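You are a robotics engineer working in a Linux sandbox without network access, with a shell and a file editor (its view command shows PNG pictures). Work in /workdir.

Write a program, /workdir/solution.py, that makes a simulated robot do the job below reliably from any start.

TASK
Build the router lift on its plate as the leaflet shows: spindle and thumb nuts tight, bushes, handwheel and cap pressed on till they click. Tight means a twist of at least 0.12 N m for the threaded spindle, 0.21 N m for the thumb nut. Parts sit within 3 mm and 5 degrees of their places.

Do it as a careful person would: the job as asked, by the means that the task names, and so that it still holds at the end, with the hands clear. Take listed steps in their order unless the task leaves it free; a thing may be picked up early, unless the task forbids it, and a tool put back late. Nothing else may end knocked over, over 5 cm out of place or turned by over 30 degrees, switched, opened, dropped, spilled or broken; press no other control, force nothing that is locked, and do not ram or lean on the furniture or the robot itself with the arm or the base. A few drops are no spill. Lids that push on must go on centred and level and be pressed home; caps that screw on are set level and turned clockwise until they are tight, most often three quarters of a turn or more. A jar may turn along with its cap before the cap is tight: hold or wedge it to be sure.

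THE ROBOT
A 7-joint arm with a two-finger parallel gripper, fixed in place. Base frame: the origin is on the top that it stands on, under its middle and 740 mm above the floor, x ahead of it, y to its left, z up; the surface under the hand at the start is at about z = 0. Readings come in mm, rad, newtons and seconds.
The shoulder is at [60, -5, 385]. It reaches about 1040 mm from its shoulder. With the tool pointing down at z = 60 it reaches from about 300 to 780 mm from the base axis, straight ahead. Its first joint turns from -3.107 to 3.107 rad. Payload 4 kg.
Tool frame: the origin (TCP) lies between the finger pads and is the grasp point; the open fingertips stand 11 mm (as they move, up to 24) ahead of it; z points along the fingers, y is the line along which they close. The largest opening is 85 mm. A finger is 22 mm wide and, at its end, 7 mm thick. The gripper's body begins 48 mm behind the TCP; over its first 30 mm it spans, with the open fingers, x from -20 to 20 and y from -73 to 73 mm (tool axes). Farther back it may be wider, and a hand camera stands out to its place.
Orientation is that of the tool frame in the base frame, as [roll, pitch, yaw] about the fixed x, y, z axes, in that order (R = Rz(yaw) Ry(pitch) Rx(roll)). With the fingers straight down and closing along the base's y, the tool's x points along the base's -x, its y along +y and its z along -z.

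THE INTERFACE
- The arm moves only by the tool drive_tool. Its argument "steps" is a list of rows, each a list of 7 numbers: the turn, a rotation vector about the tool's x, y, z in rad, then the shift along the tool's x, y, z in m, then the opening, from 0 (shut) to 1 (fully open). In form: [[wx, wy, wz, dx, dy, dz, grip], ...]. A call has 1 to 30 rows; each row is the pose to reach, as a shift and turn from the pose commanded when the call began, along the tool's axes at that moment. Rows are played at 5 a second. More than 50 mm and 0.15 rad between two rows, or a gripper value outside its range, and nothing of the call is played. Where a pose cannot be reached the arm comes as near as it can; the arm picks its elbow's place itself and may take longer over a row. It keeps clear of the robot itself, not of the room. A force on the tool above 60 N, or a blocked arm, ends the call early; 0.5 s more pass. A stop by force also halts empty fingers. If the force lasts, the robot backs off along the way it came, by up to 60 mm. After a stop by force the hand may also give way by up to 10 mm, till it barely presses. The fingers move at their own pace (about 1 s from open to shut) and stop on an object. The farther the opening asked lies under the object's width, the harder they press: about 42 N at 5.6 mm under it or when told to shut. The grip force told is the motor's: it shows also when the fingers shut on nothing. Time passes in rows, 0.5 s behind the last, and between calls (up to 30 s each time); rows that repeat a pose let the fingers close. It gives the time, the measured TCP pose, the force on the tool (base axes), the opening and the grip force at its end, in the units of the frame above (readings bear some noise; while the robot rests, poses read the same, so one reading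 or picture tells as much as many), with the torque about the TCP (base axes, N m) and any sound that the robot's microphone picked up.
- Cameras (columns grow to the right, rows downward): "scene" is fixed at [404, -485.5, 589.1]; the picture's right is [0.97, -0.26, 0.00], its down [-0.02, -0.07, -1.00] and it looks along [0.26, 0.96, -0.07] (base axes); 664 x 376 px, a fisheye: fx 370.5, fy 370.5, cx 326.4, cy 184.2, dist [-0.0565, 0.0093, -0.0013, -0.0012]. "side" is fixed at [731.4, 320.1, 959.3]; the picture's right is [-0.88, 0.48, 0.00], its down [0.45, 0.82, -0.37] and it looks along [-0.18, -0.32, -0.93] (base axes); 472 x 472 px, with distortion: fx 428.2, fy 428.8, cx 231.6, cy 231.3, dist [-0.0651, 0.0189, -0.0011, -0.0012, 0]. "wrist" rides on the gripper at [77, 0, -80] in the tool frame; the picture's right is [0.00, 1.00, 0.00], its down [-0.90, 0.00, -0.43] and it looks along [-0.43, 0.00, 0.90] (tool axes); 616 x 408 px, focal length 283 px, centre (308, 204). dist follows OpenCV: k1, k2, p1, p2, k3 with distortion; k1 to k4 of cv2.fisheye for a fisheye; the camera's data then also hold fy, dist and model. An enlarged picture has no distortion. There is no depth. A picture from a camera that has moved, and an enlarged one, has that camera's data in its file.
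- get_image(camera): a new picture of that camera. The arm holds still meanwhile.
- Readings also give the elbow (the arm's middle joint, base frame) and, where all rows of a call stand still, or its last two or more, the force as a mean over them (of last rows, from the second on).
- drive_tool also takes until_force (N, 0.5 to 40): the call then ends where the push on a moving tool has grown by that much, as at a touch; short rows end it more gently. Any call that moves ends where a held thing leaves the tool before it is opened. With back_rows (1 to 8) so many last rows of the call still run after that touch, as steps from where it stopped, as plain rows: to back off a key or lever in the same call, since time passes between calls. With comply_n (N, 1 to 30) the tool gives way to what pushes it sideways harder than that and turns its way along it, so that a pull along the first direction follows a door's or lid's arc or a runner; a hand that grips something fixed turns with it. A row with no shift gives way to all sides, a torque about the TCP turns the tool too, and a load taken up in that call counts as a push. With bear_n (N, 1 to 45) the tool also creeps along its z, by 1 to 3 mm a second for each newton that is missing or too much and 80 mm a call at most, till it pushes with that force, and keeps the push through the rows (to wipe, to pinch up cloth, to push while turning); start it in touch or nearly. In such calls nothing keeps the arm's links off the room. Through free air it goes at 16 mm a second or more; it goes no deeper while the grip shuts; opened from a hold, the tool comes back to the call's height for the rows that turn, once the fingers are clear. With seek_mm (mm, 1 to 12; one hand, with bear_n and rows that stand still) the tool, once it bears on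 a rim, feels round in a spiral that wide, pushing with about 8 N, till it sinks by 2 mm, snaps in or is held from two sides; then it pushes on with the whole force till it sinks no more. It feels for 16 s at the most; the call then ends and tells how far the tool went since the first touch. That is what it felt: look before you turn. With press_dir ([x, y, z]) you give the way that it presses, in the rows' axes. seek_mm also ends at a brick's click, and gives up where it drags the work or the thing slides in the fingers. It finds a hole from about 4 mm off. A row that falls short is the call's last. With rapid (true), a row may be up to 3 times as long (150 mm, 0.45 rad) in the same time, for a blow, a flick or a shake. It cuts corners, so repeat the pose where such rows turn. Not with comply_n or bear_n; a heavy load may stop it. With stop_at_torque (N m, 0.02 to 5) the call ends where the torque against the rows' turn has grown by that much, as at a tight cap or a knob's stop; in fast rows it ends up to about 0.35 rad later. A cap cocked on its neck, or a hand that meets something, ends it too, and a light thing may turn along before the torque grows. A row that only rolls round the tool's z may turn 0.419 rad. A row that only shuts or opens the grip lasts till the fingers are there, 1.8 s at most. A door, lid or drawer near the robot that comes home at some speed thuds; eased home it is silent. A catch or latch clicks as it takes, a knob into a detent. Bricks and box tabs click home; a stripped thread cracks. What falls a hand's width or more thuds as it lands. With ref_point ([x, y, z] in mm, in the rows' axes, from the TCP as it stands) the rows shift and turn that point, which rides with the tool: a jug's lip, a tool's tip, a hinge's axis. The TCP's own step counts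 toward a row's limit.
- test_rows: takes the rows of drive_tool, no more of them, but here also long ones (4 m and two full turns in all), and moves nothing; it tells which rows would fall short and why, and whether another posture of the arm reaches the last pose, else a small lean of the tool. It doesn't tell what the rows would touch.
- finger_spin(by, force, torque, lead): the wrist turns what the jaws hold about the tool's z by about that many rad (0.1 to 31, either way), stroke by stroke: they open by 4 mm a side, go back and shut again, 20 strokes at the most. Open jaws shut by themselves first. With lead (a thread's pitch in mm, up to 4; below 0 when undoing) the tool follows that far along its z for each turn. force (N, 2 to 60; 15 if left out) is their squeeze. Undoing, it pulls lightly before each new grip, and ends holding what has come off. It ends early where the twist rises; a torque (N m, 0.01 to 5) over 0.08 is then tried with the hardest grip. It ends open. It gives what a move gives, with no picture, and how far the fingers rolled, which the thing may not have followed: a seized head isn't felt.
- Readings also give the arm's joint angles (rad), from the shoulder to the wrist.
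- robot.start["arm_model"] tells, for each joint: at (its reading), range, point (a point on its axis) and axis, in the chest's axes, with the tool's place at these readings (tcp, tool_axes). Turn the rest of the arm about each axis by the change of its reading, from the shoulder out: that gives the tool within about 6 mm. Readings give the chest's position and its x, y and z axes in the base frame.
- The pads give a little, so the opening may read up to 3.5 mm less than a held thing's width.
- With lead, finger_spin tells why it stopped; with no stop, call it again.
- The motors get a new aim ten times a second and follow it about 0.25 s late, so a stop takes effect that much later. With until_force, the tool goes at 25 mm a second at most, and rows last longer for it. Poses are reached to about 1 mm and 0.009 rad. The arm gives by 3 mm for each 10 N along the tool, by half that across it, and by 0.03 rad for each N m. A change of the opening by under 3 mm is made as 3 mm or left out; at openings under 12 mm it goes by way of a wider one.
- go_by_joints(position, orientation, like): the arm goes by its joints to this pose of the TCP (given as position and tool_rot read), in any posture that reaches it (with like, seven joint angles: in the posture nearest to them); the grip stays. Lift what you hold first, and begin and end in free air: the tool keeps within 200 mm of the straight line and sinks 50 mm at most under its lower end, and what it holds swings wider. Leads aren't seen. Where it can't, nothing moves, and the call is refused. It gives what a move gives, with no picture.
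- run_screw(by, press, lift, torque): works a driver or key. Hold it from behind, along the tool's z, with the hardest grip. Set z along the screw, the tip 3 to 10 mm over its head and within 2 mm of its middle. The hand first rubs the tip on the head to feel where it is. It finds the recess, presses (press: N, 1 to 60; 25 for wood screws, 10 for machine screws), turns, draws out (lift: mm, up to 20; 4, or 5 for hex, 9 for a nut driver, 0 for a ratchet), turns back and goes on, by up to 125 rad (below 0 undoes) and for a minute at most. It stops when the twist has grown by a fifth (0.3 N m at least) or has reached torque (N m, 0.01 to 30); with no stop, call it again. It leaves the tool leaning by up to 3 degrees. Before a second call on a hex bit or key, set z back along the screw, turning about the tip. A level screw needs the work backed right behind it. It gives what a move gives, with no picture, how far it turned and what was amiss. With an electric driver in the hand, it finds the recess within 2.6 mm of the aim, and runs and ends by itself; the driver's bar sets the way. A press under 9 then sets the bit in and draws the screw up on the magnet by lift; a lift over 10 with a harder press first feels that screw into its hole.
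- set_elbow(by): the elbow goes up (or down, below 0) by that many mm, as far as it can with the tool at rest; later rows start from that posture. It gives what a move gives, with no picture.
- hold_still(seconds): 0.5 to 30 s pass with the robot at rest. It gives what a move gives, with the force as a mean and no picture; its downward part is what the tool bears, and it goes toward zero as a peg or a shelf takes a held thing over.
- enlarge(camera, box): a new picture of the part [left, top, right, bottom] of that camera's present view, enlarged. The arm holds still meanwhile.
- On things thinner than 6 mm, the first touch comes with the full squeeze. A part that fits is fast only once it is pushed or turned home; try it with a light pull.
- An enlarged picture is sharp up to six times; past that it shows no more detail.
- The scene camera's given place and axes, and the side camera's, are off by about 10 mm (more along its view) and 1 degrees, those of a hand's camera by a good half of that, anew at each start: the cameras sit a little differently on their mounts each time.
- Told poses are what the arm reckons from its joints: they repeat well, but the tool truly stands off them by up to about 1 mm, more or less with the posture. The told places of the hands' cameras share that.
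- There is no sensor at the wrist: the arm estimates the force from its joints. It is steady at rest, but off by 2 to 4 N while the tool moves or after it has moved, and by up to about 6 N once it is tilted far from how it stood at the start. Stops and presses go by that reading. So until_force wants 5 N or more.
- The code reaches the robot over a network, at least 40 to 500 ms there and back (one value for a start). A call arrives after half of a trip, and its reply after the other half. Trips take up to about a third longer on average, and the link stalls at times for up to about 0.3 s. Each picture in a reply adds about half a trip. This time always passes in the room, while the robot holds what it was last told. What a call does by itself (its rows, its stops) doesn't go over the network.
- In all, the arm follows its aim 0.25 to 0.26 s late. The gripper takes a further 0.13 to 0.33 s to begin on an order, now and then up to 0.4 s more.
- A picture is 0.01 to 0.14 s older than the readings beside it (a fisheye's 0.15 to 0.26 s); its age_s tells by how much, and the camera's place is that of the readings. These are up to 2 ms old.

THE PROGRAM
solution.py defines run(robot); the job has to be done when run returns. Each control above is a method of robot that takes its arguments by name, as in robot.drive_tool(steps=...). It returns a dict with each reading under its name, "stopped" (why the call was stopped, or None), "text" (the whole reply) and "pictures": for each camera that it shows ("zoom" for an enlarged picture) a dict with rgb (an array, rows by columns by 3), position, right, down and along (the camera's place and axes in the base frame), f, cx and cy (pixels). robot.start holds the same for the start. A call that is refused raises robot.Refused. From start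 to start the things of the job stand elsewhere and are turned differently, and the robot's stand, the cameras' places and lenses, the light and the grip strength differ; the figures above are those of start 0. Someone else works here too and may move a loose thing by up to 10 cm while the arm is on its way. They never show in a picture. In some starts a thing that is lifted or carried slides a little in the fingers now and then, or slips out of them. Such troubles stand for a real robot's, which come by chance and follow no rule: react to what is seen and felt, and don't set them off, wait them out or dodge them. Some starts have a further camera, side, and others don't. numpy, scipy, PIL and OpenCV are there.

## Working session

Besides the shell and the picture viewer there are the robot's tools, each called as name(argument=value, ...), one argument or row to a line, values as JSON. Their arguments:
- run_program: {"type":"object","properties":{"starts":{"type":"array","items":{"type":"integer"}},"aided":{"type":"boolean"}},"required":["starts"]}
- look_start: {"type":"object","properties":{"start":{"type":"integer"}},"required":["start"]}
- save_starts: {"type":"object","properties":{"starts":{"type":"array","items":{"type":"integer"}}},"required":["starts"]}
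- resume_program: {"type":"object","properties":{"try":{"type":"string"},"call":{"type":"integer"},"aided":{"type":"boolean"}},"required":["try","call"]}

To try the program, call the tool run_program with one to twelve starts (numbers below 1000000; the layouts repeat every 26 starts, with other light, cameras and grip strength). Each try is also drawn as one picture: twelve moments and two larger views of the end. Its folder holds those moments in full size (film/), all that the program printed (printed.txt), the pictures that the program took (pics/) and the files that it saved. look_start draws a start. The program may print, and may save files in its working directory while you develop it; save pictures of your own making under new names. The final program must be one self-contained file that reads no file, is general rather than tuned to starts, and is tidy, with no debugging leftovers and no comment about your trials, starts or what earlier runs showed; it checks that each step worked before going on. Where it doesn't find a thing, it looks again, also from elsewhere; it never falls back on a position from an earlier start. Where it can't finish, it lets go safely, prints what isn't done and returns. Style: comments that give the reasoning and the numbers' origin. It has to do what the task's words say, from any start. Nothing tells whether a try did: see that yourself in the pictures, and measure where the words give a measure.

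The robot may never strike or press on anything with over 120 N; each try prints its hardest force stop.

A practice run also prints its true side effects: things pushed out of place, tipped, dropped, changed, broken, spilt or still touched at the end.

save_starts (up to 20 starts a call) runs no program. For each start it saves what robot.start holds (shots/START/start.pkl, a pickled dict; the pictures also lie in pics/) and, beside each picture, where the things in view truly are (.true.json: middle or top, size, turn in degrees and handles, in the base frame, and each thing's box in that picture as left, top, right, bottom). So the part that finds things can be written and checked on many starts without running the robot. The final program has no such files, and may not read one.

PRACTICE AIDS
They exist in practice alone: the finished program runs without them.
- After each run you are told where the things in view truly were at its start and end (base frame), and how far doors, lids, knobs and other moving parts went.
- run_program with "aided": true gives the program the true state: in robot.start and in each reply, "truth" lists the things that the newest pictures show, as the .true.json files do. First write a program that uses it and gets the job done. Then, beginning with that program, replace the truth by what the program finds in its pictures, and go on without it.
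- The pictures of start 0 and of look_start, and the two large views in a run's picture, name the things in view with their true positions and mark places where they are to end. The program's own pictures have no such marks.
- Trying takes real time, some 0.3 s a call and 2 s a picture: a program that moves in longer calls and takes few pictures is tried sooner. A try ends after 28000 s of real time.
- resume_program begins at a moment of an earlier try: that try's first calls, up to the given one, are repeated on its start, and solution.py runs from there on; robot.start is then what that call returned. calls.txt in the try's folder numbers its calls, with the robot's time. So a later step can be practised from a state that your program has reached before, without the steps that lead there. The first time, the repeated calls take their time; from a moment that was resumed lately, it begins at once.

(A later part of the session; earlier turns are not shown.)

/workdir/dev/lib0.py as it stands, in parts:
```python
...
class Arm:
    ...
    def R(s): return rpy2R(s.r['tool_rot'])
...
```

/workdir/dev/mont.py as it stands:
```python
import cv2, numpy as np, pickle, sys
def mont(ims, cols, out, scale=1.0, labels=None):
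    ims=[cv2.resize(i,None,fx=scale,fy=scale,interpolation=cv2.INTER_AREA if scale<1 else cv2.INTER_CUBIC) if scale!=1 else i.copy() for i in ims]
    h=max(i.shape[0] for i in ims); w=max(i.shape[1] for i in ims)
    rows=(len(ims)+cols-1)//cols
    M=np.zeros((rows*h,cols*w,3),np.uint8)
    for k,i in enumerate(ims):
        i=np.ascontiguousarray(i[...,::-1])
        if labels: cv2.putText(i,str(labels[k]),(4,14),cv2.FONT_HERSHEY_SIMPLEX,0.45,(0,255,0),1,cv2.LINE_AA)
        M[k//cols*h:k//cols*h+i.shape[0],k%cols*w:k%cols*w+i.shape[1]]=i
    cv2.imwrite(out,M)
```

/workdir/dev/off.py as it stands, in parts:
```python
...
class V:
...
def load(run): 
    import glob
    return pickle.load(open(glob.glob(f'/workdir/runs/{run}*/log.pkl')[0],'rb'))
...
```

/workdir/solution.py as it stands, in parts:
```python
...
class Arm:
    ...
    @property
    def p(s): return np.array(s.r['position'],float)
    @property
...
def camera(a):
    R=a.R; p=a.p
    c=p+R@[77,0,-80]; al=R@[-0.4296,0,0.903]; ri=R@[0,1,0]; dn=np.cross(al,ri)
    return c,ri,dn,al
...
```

```bash
cd /workdir/dev; cat > c4.py <<'EOF'
from off import *
np.set_printoptions(suppress=True,precision=3,linewidth=200)
for l in [l for l in load('003')+load('004') if l['box'] is None]:
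    p=l['pic'];R=l['R']; v=V(p)
    a=np.radians(25.5); M=np.array([[0,1,0],[-np.cos(a),0,-np.sin(a)],[-np.sin(a),0,np.cos(a)]]).T
    Rt=v.R@M.T; pt=v.c-Rt@[77,0,-79.5]
    print(l['tag'][:26].ljust(26),'world',l['p']-pt,'tool',Rt.T@(l['p']-pt),1000*Rot.from_matrix(Rt.T@R).as_rotvec())
EOF
python3 c4.py
```

```text
top                        world [0.145 0.348 0.169] tool [ 0.349 -0.144 -0.169] [-0.72   1.101 -0.773]
(0, 60, 260, -90, 0)       world [-0.241  0.125  0.079] tool [-0.082 -0.259 -0.079] [-1.949 -0.641  0.064]
(0, 120, 220, -90, 0)      world [-0.535  0.23   0.136] tool [-0.216 -0.541 -0.136] [-0.323  0.223 -0.783]
(-250, 40, 200, -90, 0)    world [-0.21   0.045  0.308] tool [-0.116 -0.182 -0.307] [-0.116  0.575 -0.606]
(-250, 120, 200, -90, 0)   world [-0.329  0.011 -0.228] tool [-0.224 -0.24   0.23 ] [-0.685  0.65   0.485]
(250, 20, 200, -90, 0)     world [-0.118  0.062 -0.173] tool [-0.039 -0.128  0.172] [-2.329  0.231  0.352]
(250, 120, 250, -90, 0)    world [-0.227 -0.001  0.178] tool [-0.162 -0.158 -0.178] [-0.771  0.576 -0.079]
(0, 100, 250, -180, 0)     world [0.191 0.055 0.006] tool [ 0.097 -0.174 -0.006] [0.629 0.615 0.02 ]
(0, 100, 250, 0, 0)        world [-0.308  0.173  0.071] tool [ 0.341 -0.094 -0.071] [-0.792 -1.325  1.276]
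(0, -40, 170, -90, -35)    world [-0.225 -0.29  -0.231] tool [-0.166  0.045  0.398] [-0.588 -0.272  1.586]
(-250, -100, 110, -90, -35 world [-0.513 -0.058  0.007] tool [-0.34  -0.325  0.213] [-0.573 -0.017  1.138]
(250, -120, 130, -90, -35) world [-0.34  -0.003  0.132] tool [-0.274 -0.239  0.029] [-0.304  1.491  1.414]
(0, 160, 190, -90, 0)      world [-0.094 -0.123 -0.324] tool [-0.154  0.021  0.323] [-1.744 -0.993 -0.322]
(-250, 90, 110, -90, 0)    world [ 0.084 -0.077 -0.254] tool [0.006 0.112 0.254] [-0.14  -0.437 -0.4  ]
(265, 60, 180, -90, 0)     world [0.097 0.045 0.104] tool [ 0.1    0.036 -0.104] [-1.219  0.617  0.159]
(260, -80, 100, -90, -35)  world [-0.048  0.011  0.476] tool [-0.295 -0.043 -0.374] [-2.304 -1.554 -0.661]
(-150, -30, 100, -180, -25 world [ 0.028 -0.299  0.575] tool [-0.058  0.217 -0.608] [1.732 0.359 0.719]
(-200, 10, 100, 0, -35)    world [-0.361  0.203  0.129] tool [-0.425  0.069  0.054] [1.003 0.239 0.836]
```

```bash
cd /workdir/dev; cat > p1_base.py <<'EOF'
"""Builds the router lift on its plate, step by step as the leaflet shows."""
import cv2
import numpy as np
from scipy.optimize import least_squares
from scipy.spatial.transform import Rotation

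# ---------------------------------------------------------------- poses (4 x 4, mm and rad)


def frame(position=(0, 0, 0), turn=(0, 0, 0)):
    """A pose from a position and a rotation vector or matrix."""
    pose = np.eye(4)
    turn = np.asarray(turn, float)
    pose[:3, :3] = turn if turn.ndim == 2 else Rotation.from_rotvec(turn).as_matrix()
    pose[:3, 3] = position
    return pose


def shift(x=0.0, y=0.0, z=0.0):
    return frame((x, y, z))


def spin(angle):
    return frame(turn=(0, 0, angle))


def inverse(pose):
    return frame(-pose[:3, :3].T @ pose[:3, 3], pose[:3, :3].T)


def apply(pose, points):
    return np.asarray(points, float) @ pose[:3, :3].T + pose[:3, 3]


def turn_of(pose):
    return Rotation.from_matrix(pose[:3, :3]).as_rotvec()


def heading(pose):
    """The direction of a pose's x axis, seen from above."""
    return np.arctan2(pose[1, 0], pose[0, 0])


def slant(pose):
    """The angle between a pose's z axis and the vertical."""
    return np.arccos(min(1.0, abs(pose[2, 2])))


def wrap(angle):
    return (angle + np.pi) % (2 * np.pi) - np.pi


def between(first, second, share):
    """The pose that lies this share of the straight way from one pose to another."""
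    step = inverse(first) @ second
    return first @ frame(step[:3, 3] * share, turn_of(step) * share)


def tool_down(position, yaw, lean=0.0):
    """Fingers down and the camera towards `yaw`; they lean about their closing line,
    the tips going towards the camera's side for lean > 0."""
    return shift(*position) @ spin(yaw) @ frame(turn=(np.pi, 0, 0)) @ frame(turn=(0, lean, 0))


def at_height(pose, z):
    return shift(z=z - pose[2, 3]) @ pose


# ---------------------------------------------------------------- the arm

FULL_OPENING = 85.0
# The hand camera in the tool frame, as told: columns right, down, along; pitched by 25.5 degrees.
TOLD_MOUNT = frame((77, 0, -79.5)) @ frame(turn=(0, np.radians(-25.5), 0)) @ spin(np.pi / 2)


class Trouble(Exception):
    """A step did not work out."""


class Dropped(Trouble):
    """The part has left the fingers."""


def fingertip(opening):
    """How far the tips stand ahead of the TCP. They swing on 57 mm links: 11 mm ahead when
    open, 24 mm when shut."""
    return np.sqrt(57.15 ** 2 - (opening / 2 - 5.5) ** 2) - 32.6


class Arm:
    """Moves the tool through absolute poses. drive_tool counts from the pose last commanded,
    which is not told, so that pose is tracked as `aim`."""

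    def __init__(self, robot):
        self.robot = robot
        self.opening = FULL_OPENING
        self.mount = TOLD_MOUNT.copy()
        self.take(robot.start)
        self.aim = self.pose.copy()

    def take(self, reply):
        self.reply = reply
        self.pose = frame(reply["position"], Rotation.from_euler("xyz", reply["tool_rot"]).as_matrix())
        self.width = reply["grip_width"]
        return reply

    def call(self, name, **arguments):
        """Any control that moves the arm by itself; the aim is then where the tool stands."""
        reply = self.take(getattr(self.robot, name)(**arguments))
        self.aim = self.pose.copy()
        return reply

    def play(self, poses, **options):
        """Plays poses as rows, 30 to a call. Returns why it was stopped, or None."""
        grip = float(np.clip(self.opening / FULL_OPENING, 0, 1))
        for first in range(0, len(poses), 30):
            chunk = poses[first:first + 30]
            steps = [inverse(self.aim) @ pose for pose in chunk]
            rows = [[*map(float, turn_of(step)), *map(float, step[:3, 3] / 1000), grip] for step in steps]
            reply = self.take(self.robot.drive_tool(steps=rows, **options))
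            if reply["stopped"] or "out of reach" in reply["text"]:
                self.aim = self.pose.copy()
                return reply["stopped"] or "out of reach"
            self.aim = chunk[-1].copy()
        return None

    def rows(self, goals, step, turn=0.12):
        """Poses along straight lines through the goals, at most `step` mm and `turn` rad apart."""
        poses, last = [], self.aim
        for goal in goals:
            way = inverse(last) @ goal
            count = int(np.ceil(max(np.linalg.norm(way[:3, 3]) / step, np.linalg.norm(turn_of(way)) / turn, 1)))
            poses += [between(last, goal, (k + 1) / count) for k in range(count)]
            last = goal
        return poses

    def move(self, *goals, step=40.0):
        """A move through free air. The last row is repeated, so that the arm is at rest."""
        stopped = self.play(self.rows(goals, step) + [goals[-1]])
        if stopped:
            raise Trouble(f"the arm stopped on its way: {stopped}")
        # Readings scatter by 0.3 mm: they correct the tracked aim only by half.
        self.aim = between(self.aim, self.pose, 0.5)

    def set_opening(self, opening):
        self.opening = opening
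        return self.play([self.aim] * 2)

    def look(self, points=None, margin=8.0):
        """A picture from the hand camera, enlarged round these points (base frame) if given."""
        if points is None:
            picture = self.robot.get_image(camera="wrist")["pictures"]["wrist"]
        else:
            whole = self.robot.start_picture
            height, width = whole["rgb"].shape[:2]
            seen = apply(inverse(self.pose @ self.mount), points)
            depth = np.maximum(seen[:, 2:], 20)
            pixels = seen[:, :2] / depth * whole["f"] + (whole["cx"], whole["cy"])
            low = (pixels - margin * whole["f"] / depth).min(0)
            high = (pixels + margin * whole["f"] / depth).max(0)
            # Past six times an enlargement shows nothing new.
            size = np.array([width, height]) * np.clip(max((high - low) / (width, height)), 1 / 6, 0.99)
            corner = np.clip((low + high - size) / 2, 0, (width, height) - size)
            box = [int(v) for v in (*corner, *(corner + size))]
            picture = self.robot.enlarge(camera="wrist", box=box)["pictures"]["zoom"]
        return View(picture, self.mount)
EOF
sed -i 's/whole = self.robot.start_picture/whole = self.whole_picture/; s/        self.mount = TOLD_MOUNT.copy()/        self.mount = TOLD_MOUNT.copy()\n        self.whole_picture = robot.get_image(camera="wrist")["pictures"]["wrist"]/' p1_base.py
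cat > p2_vision.py <<'EOF'


# ---------------------------------------------------------------- seeing: edges against outlines


class Outline:
    """Points on a thing's sharp edges, with the edges' directions, in the thing's own frame."""

    def __init__(self, points, tangents):
        self.points, self.tangents = np.asarray(points, float), np.asarray(tangents, float)

    def __add__(self, other):
        return Outline(np.vstack([self.points, other.points]), np.vstack([self.tangents, other.tangents]))

    def moved(self, pose):
        return Outline(apply(pose, self.points), self.tangents @ pose[:3, :3].T)

    def only(self, keep):
        return Outline(self.points[keep], self.tangents[keep])


def circle(radius, z, x=0.0, y=0.0, count=48):
    angle = (np.arange(count) + 0.5) * 2 * np.pi / count
    cos, sin, flat = np.cos(angle), np.sin(angle), np.zeros(count)
    return Outline(np.c_[x + radius * cos, y + radius * sin, z + flat], np.c_[-sin, cos, flat])


def line(start, end, spacing=4.0):
    start, end = np.array(start, float), np.array(end, float)
    length = np.linalg.norm(end - start)
    count = max(2, int(length / spacing))
    share = (np.arange(count)[:, None] + 0.5) / count
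    return Outline(start + share * (end - start), np.tile((end - start) / length, (count, 1)))


def rectangle(x0, x1, y0, y1, z, spacing=4.0):
    corners = [(x0, y0, z), (x1, y0, z), (x1, y1, z), (x0, y1, z)]
    return join(line(corners[k - 1], corners[k], spacing) for k in range(4))


def join(outlines):
    first, *rest = outlines
    return sum(rest, first)


def blur(image, sigma):
    return cv2.GaussianBlur(image, (0, 0), sigma)


def sample(image, pixels):
    """Values between pixels; zero outside the image."""
    flat = pixels.reshape(-1, pixels.shape[-2], 2).astype(np.float32)
    values = cv2.remap(image, flat[..., 0], flat[..., 1], cv2.INTER_LINEAR)
    return values.reshape(pixels.shape[:-1] + image.shape[2:])


def edge_field(tones):
    """Each pixel's edge as (cos, sin) of twice its direction, scaled by the contrast round about.
    So faint and strong edges count alike, and it doesn't matter which side is the brighter: on
    bare metal that changes with every view. Also returns the gradient that grain alone makes."""
    gx, gy = (cv2.Sobel(tones, cv2.CV_32F, dx, 1 - dx, scale=0.125) for dx in (1, 0))
    xx, yy, xy = (gx * gx).sum(2), (gy * gy).sum(2), (gx * gy).sum(2)
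    grain = max(float(np.sqrt(np.median((xx + yy)[xx + yy > 0]))), 0.015)
    field = np.dstack([xx - yy, 2 * xy]) / (blur(xx + yy, 2.5) + (3 * grain) ** 2)[..., None]
    return field.astype(np.float32), grain


class View:
    """One picture of the hand camera, with the tool's pose at that moment."""

    def __init__(self, picture, mount):
        self.rgb = picture["rgb"]
        axes = np.array([picture["right"], picture["down"], picture["along"]], float).T
        # The picture tells its pose more finely than the joint readings do.
        self.tool = frame(picture["position"], Rotation.from_matrix(axes).as_matrix()) @ inverse(TOLD_MOUNT)
        self.camera = self.tool @ mount
        self.focal = picture["f"]
        self.centre = np.array([picture["cx"], picture["cy"]]) - 0.5
        # The root evens out the grain of dark and bright places.
        self.tones = blur(np.sqrt(self.rgb.astype(np.float32) + 4), 0.9)
        self.field, self.grain = edge_field(self.tones)

    def project(self, points, camera=None):
        seen = apply(inverse(self.camera if camera is None else camera), points)
        return seen[..., :2] / np.maximum(seen[..., 2:], 1.0) * self.focal + self.centre

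    def inside(self, pixels, border=3):
        height, width = self.rgb.shape[:2]
        return ((pixels >= border) & (pixels < (width - border, height - border))).all(-1)

    def pixels_per_mm(self, points):
        return self.focal / max(float(np.median(apply(inverse(self.camera), points)[..., 2])), 20.0)

    def trace(self, outline):
        """Where an outline (base frame) shows, and its unit normals there."""
        pixels = self.project(outline.points)
        along = self.project(outline.points + 0.1 * outline.tangents) - pixels
        along /= np.linalg.norm(along, axis=1, keepdims=True) + 1e-12
        return pixels, np.c_[along[:, 1], -along[:, 0]]

    def edges_near(self, outline, reach):
        """For each point the clearest edge within `reach` mm that runs its way:
        (where, normal, whether there is one)."""
        pixels, normals = self.trace(outline)
        span = max(reach * self.pixels_per_mm(outline.points), 1.5)
        offsets = np.arange(-np.ceil(span) - 1, np.ceil(span) + 1.1, 0.5)
        probes = pixels[:, None] + normals[:, None] * offsets[:, None]
        slope = np.linalg.norm(np.gradient(sample(self.tones, probes), 0.5, axis=1), axis=2)
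        aligned = (sample(self.field, probes) * doubled(normals)[:, None]).sum(2)
        left, middle, right = slope[:, :-2], slope[:, 1:-1], slope[:, 2:]
        peak = (middle >= left) & (middle > right) & (middle > 2.5 * self.grain) & (aligned[:, 1:-1] > 0.2)
        worth = np.sqrt(middle) * peak * np.exp(-(offsets[1:-1] / span) ** 2) * (abs(offsets[1:-1]) <= span)
        rows, best = np.arange(len(pixels)), worth.argmax(1)
        a, b, c = left[rows, best], middle[rows, best], right[rows, best]
        offset = offsets[1:-1][best] + 0.25 * np.clip((a - c) / (a - 2 * b + c - 1e-9), -1, 1)
        found = (worth[rows, best] > 0) & self.inside(pixels, span + 3)
        return pixels + normals * offset[:, None], normals, found

    def from_above(self, corner, size, z, grid):
        """The picture as a map of the level plane at height z, and which of it is in view."""
        x, y = np.meshgrid(*(corner[k] + grid * np.arange(int(size[k] / grid)) for k in (0, 1)))
        points = np.dstack([x, y, np.full(x.shape, z)])
        pixels = self.project(points)
        fine = self.pixels_per_mm(points[self.inside(pixels)]) * grid if self.inside(pixels).any() else 1
        tones = blur(self.tones, 0.4 * fine) if fine > 1.5 else self.tones
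        return sample(tones, pixels), self.inside(pixels)


def doubled(normals):
    return np.c_[normals[:, 0] ** 2 - normals[:, 1] ** 2, 2 * normals[:, 0] * normals[:, 1]]


def match_map(view, outline, corner, size, grid, yaws=(0.0,)):
    """How well a level outline (its z in the base frame) fits at each place of a map: the best
    score over the yaws, and that yaw."""
    layers = []
    for z in np.unique(outline.points[:, 2].round(1)):
        tones, valid = view.from_above(corner, size, z, grid)
        valid = cv2.erode(valid.astype(np.uint8), np.ones((5, 5), np.uint8))
        field = blur(edge_field(tones)[0] * valid[..., None], 0.8)
        layers.append((field, outline.only(outline.points[:, 2].round(1) == z)))
    half = int(np.linalg.norm(outline.points[:, :2], axis=1).max() / grid) + 2
    scores = []
    for yaw in yaws:
        score = 0
        for field, layer in layers:
            turned = layer.moved(spin(yaw))
            kernel = np.zeros((2 * half + 1, 2 * half + 1, 2), np.float32)
            cells = np.round(turned.points[:, :2] / grid).astype(int) + half
            np.add.at(kernel, (cells[:, 1], cells[:, 0]), -doubled(turned.tangents))
            for k in (0, 1):
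                score = score + cv2.filter2D(field[..., k], -1, kernel[..., k], borderType=cv2.BORDER_CONSTANT)
        scores.append(score / len(outline.points))
    return np.max(scores, axis=0), np.asarray(yaws)[np.argmax(scores, axis=0)]


def peaks(score, count, apart):
    """The cells (column, row) of the highest scores that lie `apart` cells from each other."""
    score, cells = score.copy(), []
    for _ in range(count):
        row, column = np.unravel_index(score.argmax(), score.shape)
        cells.append((int(column), int(row)))
        cv2.circle(score, cells[-1], int(apart), -1.0, -1)
    return cells


def nudged(pose, change):
    """A pose shifted along, and turned about, its own axes."""
    return pose @ frame(change[:3], change[3:])


def sweep(view, outline, pose, spans, pitch):
    """Tries the outline on a grid of nudges of its pose, up to `spans` (3 shifts, 3 turns), so
    fine that its points move by `pitch` mm from one to the next. Returns the best pose."""
    pixels, normals = view.trace(outline.moved(pose))
    scale = view.pixels_per_mm(apply(pose, outline.points))
    motions, grids = [], []
    for axis in np.flatnonzero(spans):
        change = np.eye(6)[axis] * spans[axis]
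        motion = (view.project(apply(nudged(pose, change), outline.points))
                  - view.project(apply(nudged(pose, -change), outline.points))) / 2
        steps = int(np.ceil(np.linalg.norm(motion, axis=1).max() / scale / pitch))
        motions.append(motion / spans[axis])
        grids.append(np.linspace(-spans[axis], spans[axis], 2 * steps + 1))
    changes = np.stack(np.meshgrid(*grids), -1).reshape(-1, len(grids))
    field = blur(view.field, max(0.6 * pitch * scale, 0.5))
    wanted, motions = doubled(normals), np.array(motions)
    scores = np.concatenate([
        (sample(field, pixels + np.tensordot(changes[k:k + 4000], motions, 1)) * wanted).sum((1, 2))
        for k in range(0, len(changes), 4000)])
    best = np.zeros(6)
    best[np.flatnonzero(spans)] = changes[scores.argmax()]
    return nudged(pose, best)


def refine(views, outline, pose, doubts, reaches=(0.8, 0.5, 0.35), prior=None):
    """Fits a pose to the edges near its outline. `doubts` tells how far each of the six nudges may
    be expected to go from the prior pose (0: not at all). Returns the pose and the share of the
    outline that lies on edges."""
    doubts = np.asarray(doubts, float)
    free = np.flatnonzero(doubts)
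    prior = pose if prior is None else prior

    def posed(values):
        change = np.zeros(6)
        change[free] = values * doubts[free]
        return nudged(pose, change)

    values, share = np.zeros(len(free)), 0.0
    for reach in reaches:
        placed = outline.moved(posed(values))
        sights = [(view, view.pixels_per_mm(placed.points), *view.edges_near(placed, reach)) for view in views]

        def misses(trial):
            points = apply(posed(trial), outline.points)
            return np.concatenate([((view.project(points) - edges) * normals).sum(1)[found] / scale
                                   for view, scale, edges, normals, found in sights])

        def costs(trial):
            # Misses count in tenths of a mm, and only slowly beyond a third of the reach.
            soft, miss = reach / 3, misses(trial)
            away = inverse(prior) @ posed(trial)
            return np.r_[np.sign(miss) * np.sqrt(np.log1p((miss / soft) ** 2)) * soft / 0.3,
                         np.r_[away[:3, 3], turn_of(away)][free] / doubts[free]]

        values = least_squares(costs, values, max_nfev=12).x
        finest = max(0.2, 0.6 / min(sight[1] for sight in sights))
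        share = float((abs(misses(values)) < finest).sum()) / (len(views) * len(outline.points))
    return posed(values), share
EOF
cat > p3_plate.py <<'EOF'


# ---------------------------------------------------------------- the plate and the camera's mount
# Sizes were measured with the hand camera. The plate's frame has its origin on the spindle's
# axis, level with the board that the kit lies on; x runs along the row of studs and bosses, and
# y points away from the router's hole.

BOARD_Z = 20.0
PLATE_TOP, BOSS_TOP, CUP_TOP = 10.0, 30.0, 22.0
ROD_X, STUD_X = 60.0, 105.0
PLATE_EDGE = rectangle(-125, 125, -100, 35, PLATE_TOP)
PLATE_RINGS = join([circle(20.1, PLATE_TOP, 0, -52), circle(13.25, CUP_TOP)]
                   + [circle(radius, BOSS_TOP, x) for x in (-ROD_X, ROD_X) for radius in (6.15, 19.2)])


def find_plate(arm):
    """The plate's rough pose, from high above. Looks from further places until it shows."""
    outline = (PLATE_EDGE + PLATE_RINGS).moved(shift(z=BOARD_Z))
    for azimuth, radius in ((0, 540), (0.5, 520), (-0.5, 520), (0, 400), (0, 650), (1.1, 500), (-1.1, 500)):
        spot = radius * np.array([np.cos(azimuth), np.sin(azimuth)])
        overhead = tool_down((*spot, 430), azimuth, 0.3)
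        # The plain posture: elbow up in the arm's plane, and the last joint in mid range.
        arm.call("go_by_joints", position=[float(v) for v in overhead[:3, 3]],
                 orientation=[float(v) for v in Rotation.from_matrix(overhead[:3, :3]).as_euler("xyz")],
                 like=[azimuth, 0.4, 0, 1.3, 0, 1.1, 0])
        view = arm.look()
        corner, grid = spot - (400, 400), 2.5
        score, yaw = match_map(view, outline, corner, (800, 800), grid, np.radians(np.arange(0, 360, 2)))
        column, row = peaks(score, 1, 1)[0]
        pose = frame((*(corner + grid * np.array([column, row])), BOARD_Z), (0, 0, yaw[row, column]))
        pose, share = refine([view], PLATE_EDGE + PLATE_RINGS, pose, (10, 10, 10, 0, 0, 0.05), (5, 3, 2))
        note("plate", view, (PLATE_EDGE + PLATE_RINGS).moved(pose), score[row, column], share, pose[:3, 3], heading(pose))
        if share > 0.5:
            return pose
    raise Trouble("the plate is not to be seen")


def calibrate(arm, plate):
    """Finds the hand camera's true mount (it is off by up to 10 mm) and the plate's exact pose.
    Turning the hand shows the camera's place across the tool, a second height its direction,
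    and leaning its place along the tool. Returns the plate's pose."""
    outline = PLATE_RINGS + PLATE_EDGE
    views = []
    state = np.zeros(12)
    # Expected errors: the mount's as told; the plate's of a first sight, but it lies level.
    doubts = np.array([8, 8, 8, 0.02, 0.02, 0.02, 30, 30, 10, 0.002, 0.002, 0.1])

    def unpack(values):
        return nudged(TOLD_MOUNT, values[:6] * doubts[:6]), nudged(plate, values[6:] * doubts[6:])

    def solve(sights, values):
        def costs(trial):
            mount, pose = unpack(trial)
            points = apply(pose, outline.points)
            misses = np.concatenate([
                ((view.project(points, view.tool @ mount) - edges) * normals).sum(1)[found] / scale
                for view, scale, edges, normals, found in sights])
            return np.r_[np.sign(misses) * np.sqrt(np.log1p((misses / 0.4) ** 2)) / 3, trial]
        return least_squares(costs, values, max_nfev=25).x

    sights = []
    outward = np.arctan2(plate[1, 3], plate[0, 3])
    stations = ((0, 290, 0), (1.5, 290, 0), (1.5, 185, 0), (0.75, 185, 0.4), (0, 185, 0),
                (0, 200, -0.3), (-0.75, 185, 0.4), (-1.5, 185, 0), (-1.5, 290, 0))
    for yaw, height, lean in stations:
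        pose = unpack(state)[1]
        spot = apply(pose, (0, -20, height))
        spot[:2] -= height * np.tan(lean) * 0.5 * np.array([np.cos(outward + yaw), np.sin(outward + yaw)])
        arm.move(tool_down(spot, outward + yaw, lean))
        known = len(sights) > 2
        view = arm.look(apply(pose, PLATE_RINGS.points), 8 if known else 25)
        seen = sweep(view, outline, pose, (6, 6, 0, 0, 0, 0) if known else (24, 24, 0, 0, 0, 0.03), 1.0)
        seen, share = refine([view], outline, seen, (3, 3, 8, 0.02, 0.02, 0.02), (2.5, 1.5, 0.8, 0.5))
        seen, share = refine([view], PLATE_RINGS, seen, (1, 1, 1, 0.005, 0.005, 0.005), (0.5,))
        note("calib", view, outline.moved(seen), share, (inverse(pose) @ seen)[:3, 3])
        if share < 0.4:
            continue
        placed = outline.moved(seen)
        sights.append((view, view.pixels_per_mm(placed.points), *view.edges_near(placed, 0.5)))
        state = solve(sights, state)
        arm.mount = unpack(state)[0]
    if len(sights) < 6:
        raise Trouble("the plate shows too poorly to calibrate the camera")
    note("mount", None, None, state * doubts)
    return unpack(state)[1]
EOF
cat > dbg.py <<'EOF'


import pickle, time
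np.set_printoptions(suppress=True, precision=3, linewidth=200)
LOG = []
def note(tag, view=None, outline=None, *values):
    k = len(LOG)
    print(f"[{k}] {tag}", *[np.round(v, 3) if not isinstance(v, (str, type(None))) else v for v in values], flush=True)
    item = dict(tag=tag, values=values)
    if view is not None:
        item.update(jpg=cv2.imencode('.png', view.rgb)[1], tool=view.tool, camera=view.camera, focal=view.focal, centre=view.centre,
                    px=None if outline is None else view.project(outline.points), outline=None if outline is None else (outline.points, outline.tangents))
    LOG.append(item)
def dump():
    pickle.dump(LOG, open('log.pkl', 'wb'))
EOF
cat > t1.py <<'EOF'

TRAY=dict(bearing=(-180,-110,12,13),collar=(-180,-170,18,12),bush=(-250,-180,22,12),bush2=(-320,-180,22,12),buffer=(-250,-110,8,20),buffer2=(-320,-110,8,20),
 scale=(190,-170,9,20),wheel=(265,-170,35,28),cap=(340,-170,14,13),washer=(195,-95,15,11),nut=(325,-95,14,15),tube=(195,-30,108,9),rod=(195,40,118,6),spindle=(315,40,145,6),stud=(105,0,140,4),cup=(0,0,22,17),boss=(60,0,30,20))
def run(robot):
  try:
    arm=Arm(robot)
    arm.move(at_height(arm.pose,430))
    plate=find_plate(arm)
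    plate=calibrate(arm,plate)
    print(plate, arm.mount, arm.reply['time_s'])
    note('cal',None,None,plate,arm.mount)
    y=heading(plate)-np.pi/2
    T=tool_down(apply(plate,(0,-50,220)),y); arm.move(T)
    v=arm.look(); arm.aim=v.tool.copy()
    for d in [(0,0,-10),(0,0,-10),(0,0,10),(3,0,0),(0,3,0),(0,0,-30),(0,0,30),(40,0,0),(0,0,-3),(0,0,-3)]:
        T=shift(*d)@T; arm.play(arm.rows([T],5)+[T]); v=arm.look()
        e=inverse(T)@v.tool; e2=inverse(T)@arm.pose
        print(d,e[:3,3],turn_of(e)*1000,'reading',e2[:3,3],turn_of(e2)*1000)
    for n,(x,yy,z,r) in TRAY.items():
        P=apply(plate,(x,yy,z)); out=np.arctan2(P[1],P[0]-60)
        lean=0.4 if np.hypot(P[0]-60,P[1])>600 else 0
        R=tool_down((0,0,0),out,lean); cam=(R@arm.mount)[:3,3]
        T=shift(*(P[:2]-cam[:2]),max(215,P[2]+70))@R
        if n in('spindle','rod','tube'): T=at_height(T,330)
        try: arm.move(at_height(arm.aim,max(T[2,3],arm.aim[2,3])),T)
        except Trouble as e: print(n,e)
        v=arm.look(apply(plate,circle(r,z,x,yy).points),5); note(n,v,circle(r,z,x,yy).moved(plate),P,arm.reply['joint angles'])
  finally: dump()
EOF
cat p1_base.py p2_vision.py p3_plate.py dbg.py t1.py > ../solution.py
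cat > show.py <<'EOF'
import sys,glob,pickle,cv2,numpy as np
from mont import mont
def load(run): return pickle.load(open(glob.glob(f'/workdir/runs/{run}*/log.pkl')[0],'rb'))
def img(l,over=True,g=0.75):
    im=cv2.imdecode(l['jpg'],1); im=(255*(im/255.)**g).astype(np.uint8)
    if over and l['px'] is not None:
        for x,y in l['px']:
            if abs(x)<5000 and abs(y)<5000: cv2.circle(im,(int(x*16),int(y*16)),14,(0,255,0),-1,cv2.LINE_AA,4)
    return im
if __name__=='__main__':
    L=load(sys.argv[1]); ks=[]
    for a in sys.argv[2].split(','):
        if a[0].isdigit():
            b=a.split('-'); ks+=list(range(int(b[0]),int(b[-1])+1))
        else: ks+=[k for k,l in enumerate(L) if a in l['tag']]
    ks=[k for k in ks if k<len(L) and 'jpg' in L[k]]
    sc=float(sys.argv[3]) if len(sys.argv)>3 else 0.5
    mont([img(L[k],len(sys.argv)<5) for k in ks],min(len(ks),int(1850/(616*sc))),'/workdir/tmp/m.png',sc,[f"{k} {L[k]['tag']}" for k in ks])
EOF
```

```text
(no output)
```

run_program(
  starts=[1],
)

```text
start 1: the program ran to its end; ended at 112 s after 78 calls; force stops 0; side effects: none; picture: runs/006_start1/film.png
truly, at the start (base frame, mm): lift carriage middle [728.0, -170.0, 31.0], turned 135.0 degrees; lift bridge middle [647.0, 124.0, 33.0], turned 135.0 degrees; thrust bearing middle [746.0, -32.0, 26.0], turned 135.0 degrees; brass collar middle [788.0, 11.0, 29.0], turned 135.0 degrees; scale ring middle [527.0, 272.0, 24.0], turned 135.0 degrees; guide rod middle [375.0, 127.0, 79.0], turned 135.0 degrees; rubber buffer middle [795.0, -81.0, 24.0], turned 135.0 degrees; pillar tube middle [424.0, 177.0, 74.0], turned 135.0 degrees; pillar washer middle [470.0, 223.0, 33.0], turned 135.0 degrees; guide rod middle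 [332.0, 170.0, 79.0], turned 135.0 degrees; rubber buffer middle [845.0, -131.0, 24.0], turned 135.0 degrees; pillar tube middle [382.0, 219.0, 74.0], turned 135.0 degrees; pillar washer middle [428.0, 265.0, 33.0], turned 135.0 degrees; threaded spindle middle [290.0, 212.0, 92.0], turned 135.0 degrees; handwheel middle [474.0, 325.0, 37.0], turned 135.0 degrees; hub cap middle [421.0, 378.0, 28.0], turned 135.0 degrees
truly, at the end (base frame, mm): lift carriage middle [728.0, -170.0, 31.0], turned 135.0 degrees; lift bridge middle [647.0, 124.0, 33.0], turned 135.0 degrees; thrust bearing middle [746.0, -32.0, 26.0], turned 135.0 degrees; brass collar middle [788.0, 11.0, 29.0], turned 135.0 degrees; scale ring middle [527.0, 272.0, 24.0], turned 135.0 degrees; guide rod middle [375.0, 127.0, 79.0], turned 135.0 degrees; rubber buffer middle [795.0, -81.0, 24.0], turned 135.0 degrees; pillar tube middle [424.0, 177.0, 74.0], turned 135.0 degrees; pillar washer middle [470.0, 223.0, 33.0], turned 135.0 degrees; guide rod middle [332.0, 170.0, 79.0], turned 135.0 degrees; rubber buffer middle [845.0, -131.0, 24.0], turned 135.0 degrees; pillar tube middle [382.0, 219.0, 74.0], turned 135.0 degrees; pillar washer middle [428.0, 265.0, 33.0], turned 135.0 degrees; threaded spindle middle [290.0, 212.0, 92.0], turned 135.0 degrees; handwheel middle [474.0, 325.0, 37.0], turned 135.0 degrees; hub cap middle [421.0, 378.0, 28.0], turned 135.0 degrees
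061]
(0, 0, -10) [-0.335 -0.045 -0.15 ] [ 1.1   -5.184 -2.17 ] reading [-0.354 -0.572  0.151] [ 1.587 -5.002 -2.057]
(0, 0, 10) [-0.096  0.02  -0.024] [ 1.325 -4.847 -2.338] reading [ 0.071 -0.29  -0.149] [ 1.59  -3.002 -2.059]
(3, 0, 0) [-1.1   -0.127  0.063] [ 1.294 -5.023 -2.203] reading [-0.706 -0.217  0.051] [ 1.59  -3.002 -2.059]
(0, 3, 0) [-0.375  0.429 -0.22 ] [ 1.134 -4.802 -1.934] reading [-0.21   0.277 -0.149] [ 1.59  -3.002 -2.059]
(0, 0, -30) [-0.377  0.312 -0.422] [ 1.134 -4.831 -2.253] reading [-0.352 -0.006 -0.049] [ 1.587 -5.002 -2.057]
(0, 0, 30) [-0.452  0.221 -0.326] [ 1.102 -4.879 -1.95 ] reading [-0.211 -0.006 -0.449] [ 1.59  -3.002 -2.059]
(40, 0, 0) [-0.516 -0.093 -0.018] [ 0.873 -4.78  -2.231] reading [-0.283 -0.36   0.251] [ 1.587 -5.002 -2.057]
(0, 0, -3) [-0.239  0.051 -0.325] [ 1.032 -4.862 -2.438] reading [-0.211 -0.148 -0.049] [ 1.59  -3.002 -2.059]
(0, 0, -3) [-0.232  0.048 -0.518] [ 0.985 -4.77  -2.35 ] reading [ 0.143  0.064 -0.249] [ 1.59  -3.002 -2.059]
[12] bearing [745.923 -32.514  31.106] [-0.014  0.733  0.063  1.515 -0.096  0.501  0.079]
[13] collar [788.452   9.807  37.123] [ 0.044  0.812  0.061  1.349 -0.082  0.583  0.065]
[14] bush [844.915 -32.758  41.14 ] [-0.01   0.937  0.077  1.072 -0.093  0.735  0.059]
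[15] bush2 [894.29  -82.378  41.155] [-0.075  1.086  0.089  0.745 -0.106  0.911  0.052]
[16] buffer [795.3   -82.133  27.12 ] [-0.07   0.834  0.08   1.3   -0.098  0.607  0.068]
[17] buffer2 [ 844.676 -131.752   27.135] [-0.133  0.965  0.091  1.012 -0.112  0.77   0.068]
[18] scale [527.47  272.08   28.045] [ 0.483  0.583 -0.065  1.728  0.052  0.834 -0.042]
[19] wheel [474.558 325.242  54.029] [ 0.585  0.562 -0.108  1.777  0.075  0.806 -0.065]
[20] cap [421.663 378.406  33.014] [ 0.703  0.557 -0.145  1.791  0.106  0.798 -0.098]
[21] washer [470.778 222.721  34.023] [ 0.447  0.457 -0.063  1.974  0.049  0.712 -0.047]
[22] nut [379.08  314.871  32.995] [ 0.658  0.428 -0.155  2.037  0.106  0.684 -0.103]
[23] tube [424.67  176.867 127.004] [ 0.396  0.14  -0.045  1.974  0.     1.03   0.014]
[24] rod [375.048 127.491 136.984] [ 0.356 -0.01  -0.021  2.14   0.     1.012  0.01 ]
[25] spindle [290.394 212.551 163.959] [ 0.522 -0.073 -0.202  2.196 -0.016  1.018  0.033]
[26] stud [466.876  91.909 159.014] [ 0.251  0.339  0.045  2.114 -0.023  0.691  0.026]
[27] cup [540.981  17.487  41.036] [ 0.129  0.476  0.133  1.937 -0.089  0.735  0.091]
[28] boss [498.657  60.017  49.024] [ 0.208  0.41   0.099  2.059 -0.063  0.675  0.07 ]
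```

```bash
cd /workdir; head -36 runs/006*/printed.txt; cd dev; python3 show.py 006 0-40 0.5
```

```text
[0] plate 0.966 0.81 [537.975  16.44   14.701] 2.359
[1] calib 0.924 [-0.293 -0.239  3.592]
[2] calib 0.899 [-4.59  -0.188  0.577]
[3] calib 0.819 [ 0.195 -0.516  0.433]
[4] calib 0.931 [-0.115 -1.097  0.378]
[5] calib 0.913 [-0.018 -0.413  0.302]
[6] calib 0.931 [-0.111 -0.165  0.837]
[7] calib 0.92 [ 0.263  0.057 -0.228]
[8] calib 0.955 [-0.135  0.06   0.536]
[9] calib 0.958 [-0.301  0.242  0.388]
[10] mount [-0.485 -0.455 -1.982  0.004 -0.002  0.005 -1.4   -2.867  4.335 -0.     0.    -0.006]
[[ -0.705  -0.709  -0.    540.989]
 [  0.709  -0.705  -0.     17.488]
 [ -0.     -0.      1.     19.036]
 [  0.      0.      0.      1.   ]] [[ -0.006  -0.904  -0.427  78.264]
 [  1.     -0.005  -0.002  -0.485]
 [ -0.     -0.427   0.904 -81.093]
 [  0.      0.      0.      1.   ]] 42.2
[11] cal [[ -0.705  -0.709  -0.    540.989]
 [  0.709  -0.705  -0.     17.488]
 [ -0.     -0.      1.     19.036]
 [  0.      0.      0.      1.   ]] [[ -0.006  -0.904  -0.427  78.264]
 [  1.     -0.005  -0.002  -0.485]
 [ -0.     -0.427   0.904 -81.093]
 [  0.      0.      0.      1.   ]]
(0, 0, -10) [-0.134  0.105 -0.317] [-5.958 -0.855 -2.349] reading [-0.212 -0.289 -0.349] [-5.593  0.009 -3.061]
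(0, 0, -10) [-0.335 -0.045 -0.15 ] [ 1.1   -5.184 -2.17 ] reading [-0.354 -0.572  0.151] [ 1.587 -5.002 -2.057]
(0, 0, 10) [-0.096  0.02  -0.024] [ 1.325 -4.847 -2.338] reading [ 0.071 -0.29  -0.149] [ 1.59  -3.002 -2.059]
(3, 0, 0) [-1.1   -0.127  0.063] [ 1.294 -5.023 -2.203] reading [-0.706 -0.217  0.051] [ 1.59  -3.002 -2.059]
(0, 3, 0) [-0.375  0.429 -0.22 ] [ 1.134 -4.802 -1.934] reading [-0.21   0.277 -0.149] [ 1.59  -3.002 -2.059]
(0, 0, -30) [-0.377  0.312 -0.422] [ 1.134 -4.831 -2.253] reading [-0.352 -0.006 -0.049] [ 1.587 -5.002 -2.057]
(0, 0, 30) [-0.452  0.221 -0.326] [ 1.102 -4.879 -1.95 ] reading [-0.211 -0.006 -0.449] [ 1.59  -3.002 -2.059]
(40, 0, 0) [-0.516 -0.093 -0.018] [ 0.873 -4.78  -2.231] reading [-0.283 -0.36   0.251] [ 1.587 -5.002 -2.057]
(0, 0, -3) [-0.239  0.051 -0.325] [ 1.032 -4.862 -2.438] reading [-0.211 -0.148 -0.049] [ 1.59  -3.002 -2.059]
(0, 0, -3) [-0.232  0.048 -0.518] [ 0.985 -4.77  -2.35 ] reading [ 0.143  0.064 -0.249] [ 1.59  -3.002 -2.059]
[12] bearing [745.923 -32.514  31.106] [-0.014  0.733  0.063  1.515 -0.096  0.501  0.079]
```

View /workdir/tmp/m.png

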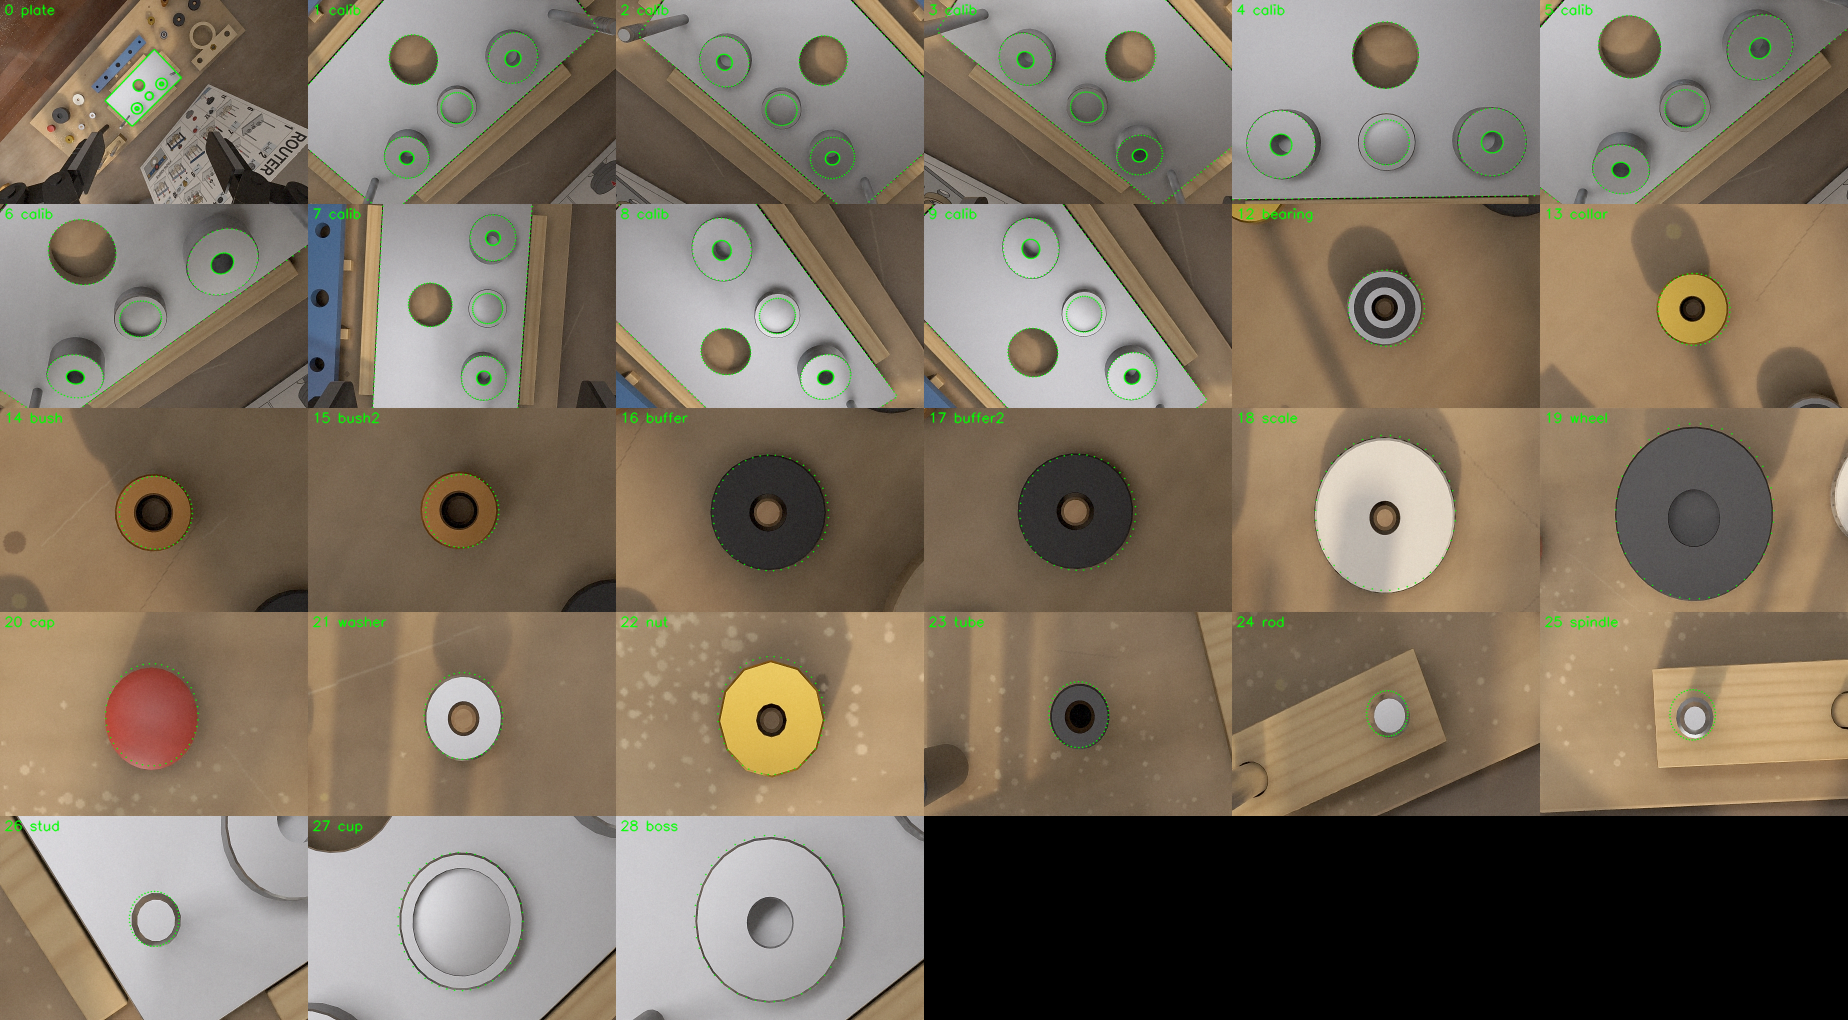

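```bash
cd /workdir/dev; cat > ol.py <<'EOF'
# offline helpers: load the program's parts
import glob,sys
for f in sorted(glob.glob('/workdir/dev/p[0-9]_*.py')): exec(open(f).read())
exec(open('/workdir/dev/dbg.py').read())
from show import load,img
from mont import mont
def view_of(l):
    v=View.__new__(View); v.rgb=cv2.imdecode(l['jpg'],1); v.tool=l['tool']; v.camera=l['camera']; v.focal=l['focal']; v.centre=l['centre']
    v.tones = blur(np.sqrt(v.rgb.astype(np.float32) + 4), 0.9); v.field, v.grain = edge_field(v.tones); return v
EOF
cat > r1.py <<'EOF'
from ol import *
from scipy.signal import find_peaks
from scipy.optimize import minimize
L=load('006')
for l in L[12:]:
    v=view_of(l); P=l['values'][0]; R=np.linalg.norm(l['outline'][0][0]-P)
    rs=np.arange(2,R+2,0.05); a=np.arange(120)*np.pi/60
    def prof(c):
        G=np.r_[P[:2]+c,P[2]]+rs[None,:,None]*np.c_[np.cos(a),np.sin(a),0*a][:,None,:]
        return np.linalg.norm(np.gradient(sample(v.tones,v.project(G)),0.05,axis=1),axis=2).mean(0)
    best=max(((x,y) for x in np.arange(-2,2.1,.2) for y in np.arange(-2,2.1,.2)),key=lambda c:(prof(np.array(c))**2).sum())
    c=minimize(lambda c:-(prof(c)**2).sum(),best,method='Nelder-Mead').x
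    p=prof(c); k,_=find_peaks(p,prominence=0.25)
    print(l['tag'],'offset',c.round(2),'dist',(v.camera[2,3]-P[2]).round(),[(round(float(rs[i]),2),round(float(p[i]),1)) for i in k],round(v.grain,3))
EOF
python3 r1.py
cat > t2.py <<'EOF'

def run(robot):
  try:
    arm=Arm(robot)
    arm.move(at_height(arm.pose,430))
    plate=frame((540.989,17.488,19.036),(0,0,np.arctan2(.709,-.705)))
    overhead=tool_down((540,0,430),0,0.3)
    arm.call("go_by_joints", position=[float(v) for v in overhead[:3, 3]], orientation=[float(v) for v in Rotation.from_matrix(overhead[:3, :3]).as_euler("xyz")], like=[0, 0.4, 0, 1.3, 0, 1.1, 0])
    y=heading(plate)-np.pi/2
    def err(tag,T):
        v=arm.look(); e=inverse(T)@v.tool; e2=inverse(T)@arm.pose
        print(tag,e[:3,3],turn_of(e)*1000,'reading',e2[:3,3],turn_of(e2)*1000,arm.reply['joint angles'][2]); return v
    def wig(T): arm.play([T@frame((0,0,-3),(0,0,0.025))]*2+[T]*2)
    for spot,yaw in [((0,0,250),0),((-200,-100,200),-0.7),((250,0,260),0.3),((60,0,200),-1.5)]:
        T=tool_down(apply(plate,spot),y+yaw); arm.move(T); err('moved',T)
        wig(T); v=err('wig',T); arm.aim=v.tool.copy()
        wig(T); err('wig2',T)
        for k in range(2):
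            T=shift(z=-12)@T; arm.play(arm.rows([T],1.5)+[T]); err('down',T)
    def st(tag): print(tag,'z',arm.pose[2,3],'aim',arm.aim[2,3].round(2),arm.reply['ft_force'],arm.reply['stopped'],arm.width)
    arm.move(tool_down(apply(plate,(0,-80,200)),y))
    for w,step,f in [(0,1.2,6),(26,2,6),(56,1.2,5),(80,3,8)]:
        T=tool_down(apply(plate,(0,-85,10+fingertip(w)+10)),y); arm.move(T); arm.set_opening(w); st('above')
        arm.play(arm.rows([shift(z=-16)@T],step),until_force=f); st('touch')
        if w==0: print(arm.reply['text'])
        arm.play([arm.aim]*3); st('still')
        arm.play([shift(z=-2)@arm.aim]*3); st('deeper')
        z=arm.pose[2,3]; print('tip',z-29.036,fingertip(w))
        arm.play([shift(z=2)@arm.aim]*3); st('back')
        arm.play([shift(z=2)@arm.aim]*3); st('back')
        arm.play([shift(z=6)@arm.aim]*3); st('back')
  finally: dump()
EOF
cat p1_base.py p2_vision.py p3_plate.py dbg.py t2.py > ../solution.py
```

```text
bearing offset [0.16 0.61] dist 289.0 [(2.25, 7.0), (3.25, 10.4), (4.5, 35.5), (6.95, 24.2), (10.5, 24.6), (12.4, 19.5), (12.95, 5.3)] 0.093
collar offset [0.2  0.58] dist 283.0 [(2.2, 6.1), (3.15, 8.4), (4.25, 28.5), (11.4, 19.9), (11.95, 12.0)] 0.082
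bush offset [-0.    0.73] dist 279.0 [(3.85, 6.5), (4.8, 5.5), (5.85, 14.5), (6.5, 14.2), (12.15, 13.2), (12.7, 10.6)] 0.094
bush2 offset [0.32 0.97] dist 279.0 [(2.55, 1.1), (3.8, 4.4), (4.8, 6.2), (5.85, 13.7), (6.45, 14.4), (12.15, 11.9), (12.7, 7.9)] 0.096
buffer offset [0.27 0.84] dist 293.0 [(3.95, 11.3), (4.95, 11.6), (6.55, 8.2), (19.35, 4.5), (19.9, 11.3)] 0.102
buffer2 offset [0.55 0.76] dist 293.0 [(3.95, 12.1), (4.95, 12.5), (6.55, 8.6), (19.35, 4.7), (19.9, 11.5)] 0.099
scale offset [-0.66 -0.13] dist 268.0 [(2.3, 14.5), (3.25, 16.4), (4.4, 42.5), (19.4, 9.3), (19.95, 27.8), (20.25, 8.0)] 0.078
wheel offset [-0.84 -0.28] dist 242.0 [(8.9, 4.6), (9.3, 11.5), (27.45, 9.5), (27.95, 17.6)] 0.089
cap offset [-0.81 -0.61] dist 263.0 [(13.0, 8.4)] 0.081
washer offset [-0.4  -0.28] dist 262.0 [(2.5, 4.6), (3.5, 17.7), (4.4, 42.1), (10.4, 31.0), (10.95, 6.7)] 0.084
nut offset [-0.53 -0.63] dist 264.0 [(2.25, 8.8), (3.25, 16.6), (4.2, 43.1), (14.05, 17.6)] 0.082
tube offset [-0.31 -0.51] dist 284.0 [(3.1, 4.7), (3.5, 4.3), (4.55, 19.9), (8.4, 10.7), (8.95, 16.9)] 0.095
rod offset [-0.24 -0.83] dist 273.0 [(4.5, 23.5), (5.95, 4.8)] 0.101
spindle offset [-0.17 -0.95] dist 247.0 [(2.8, 27.8), (3.95, 12.7), (4.85, 11.0)] 0.09
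stud offset [-0.13 -0.33] dist 151.0 [(3.05, 46.9), (3.95, 38.3)] 0.068
cup offset [-0.   -0.29] dist 255.0 [(12.5, 3.1), (13.05, 9.5), (13.35, 23.3), (16.4, 27.9), (16.95, 20.3)] 0.067
boss offset [-0.27 -0.2 ] dist 247.0 [(5.8, 9.5), (6.25, 29.8), (19.35, 28.1), (19.9, 21.5)] 0.063
```

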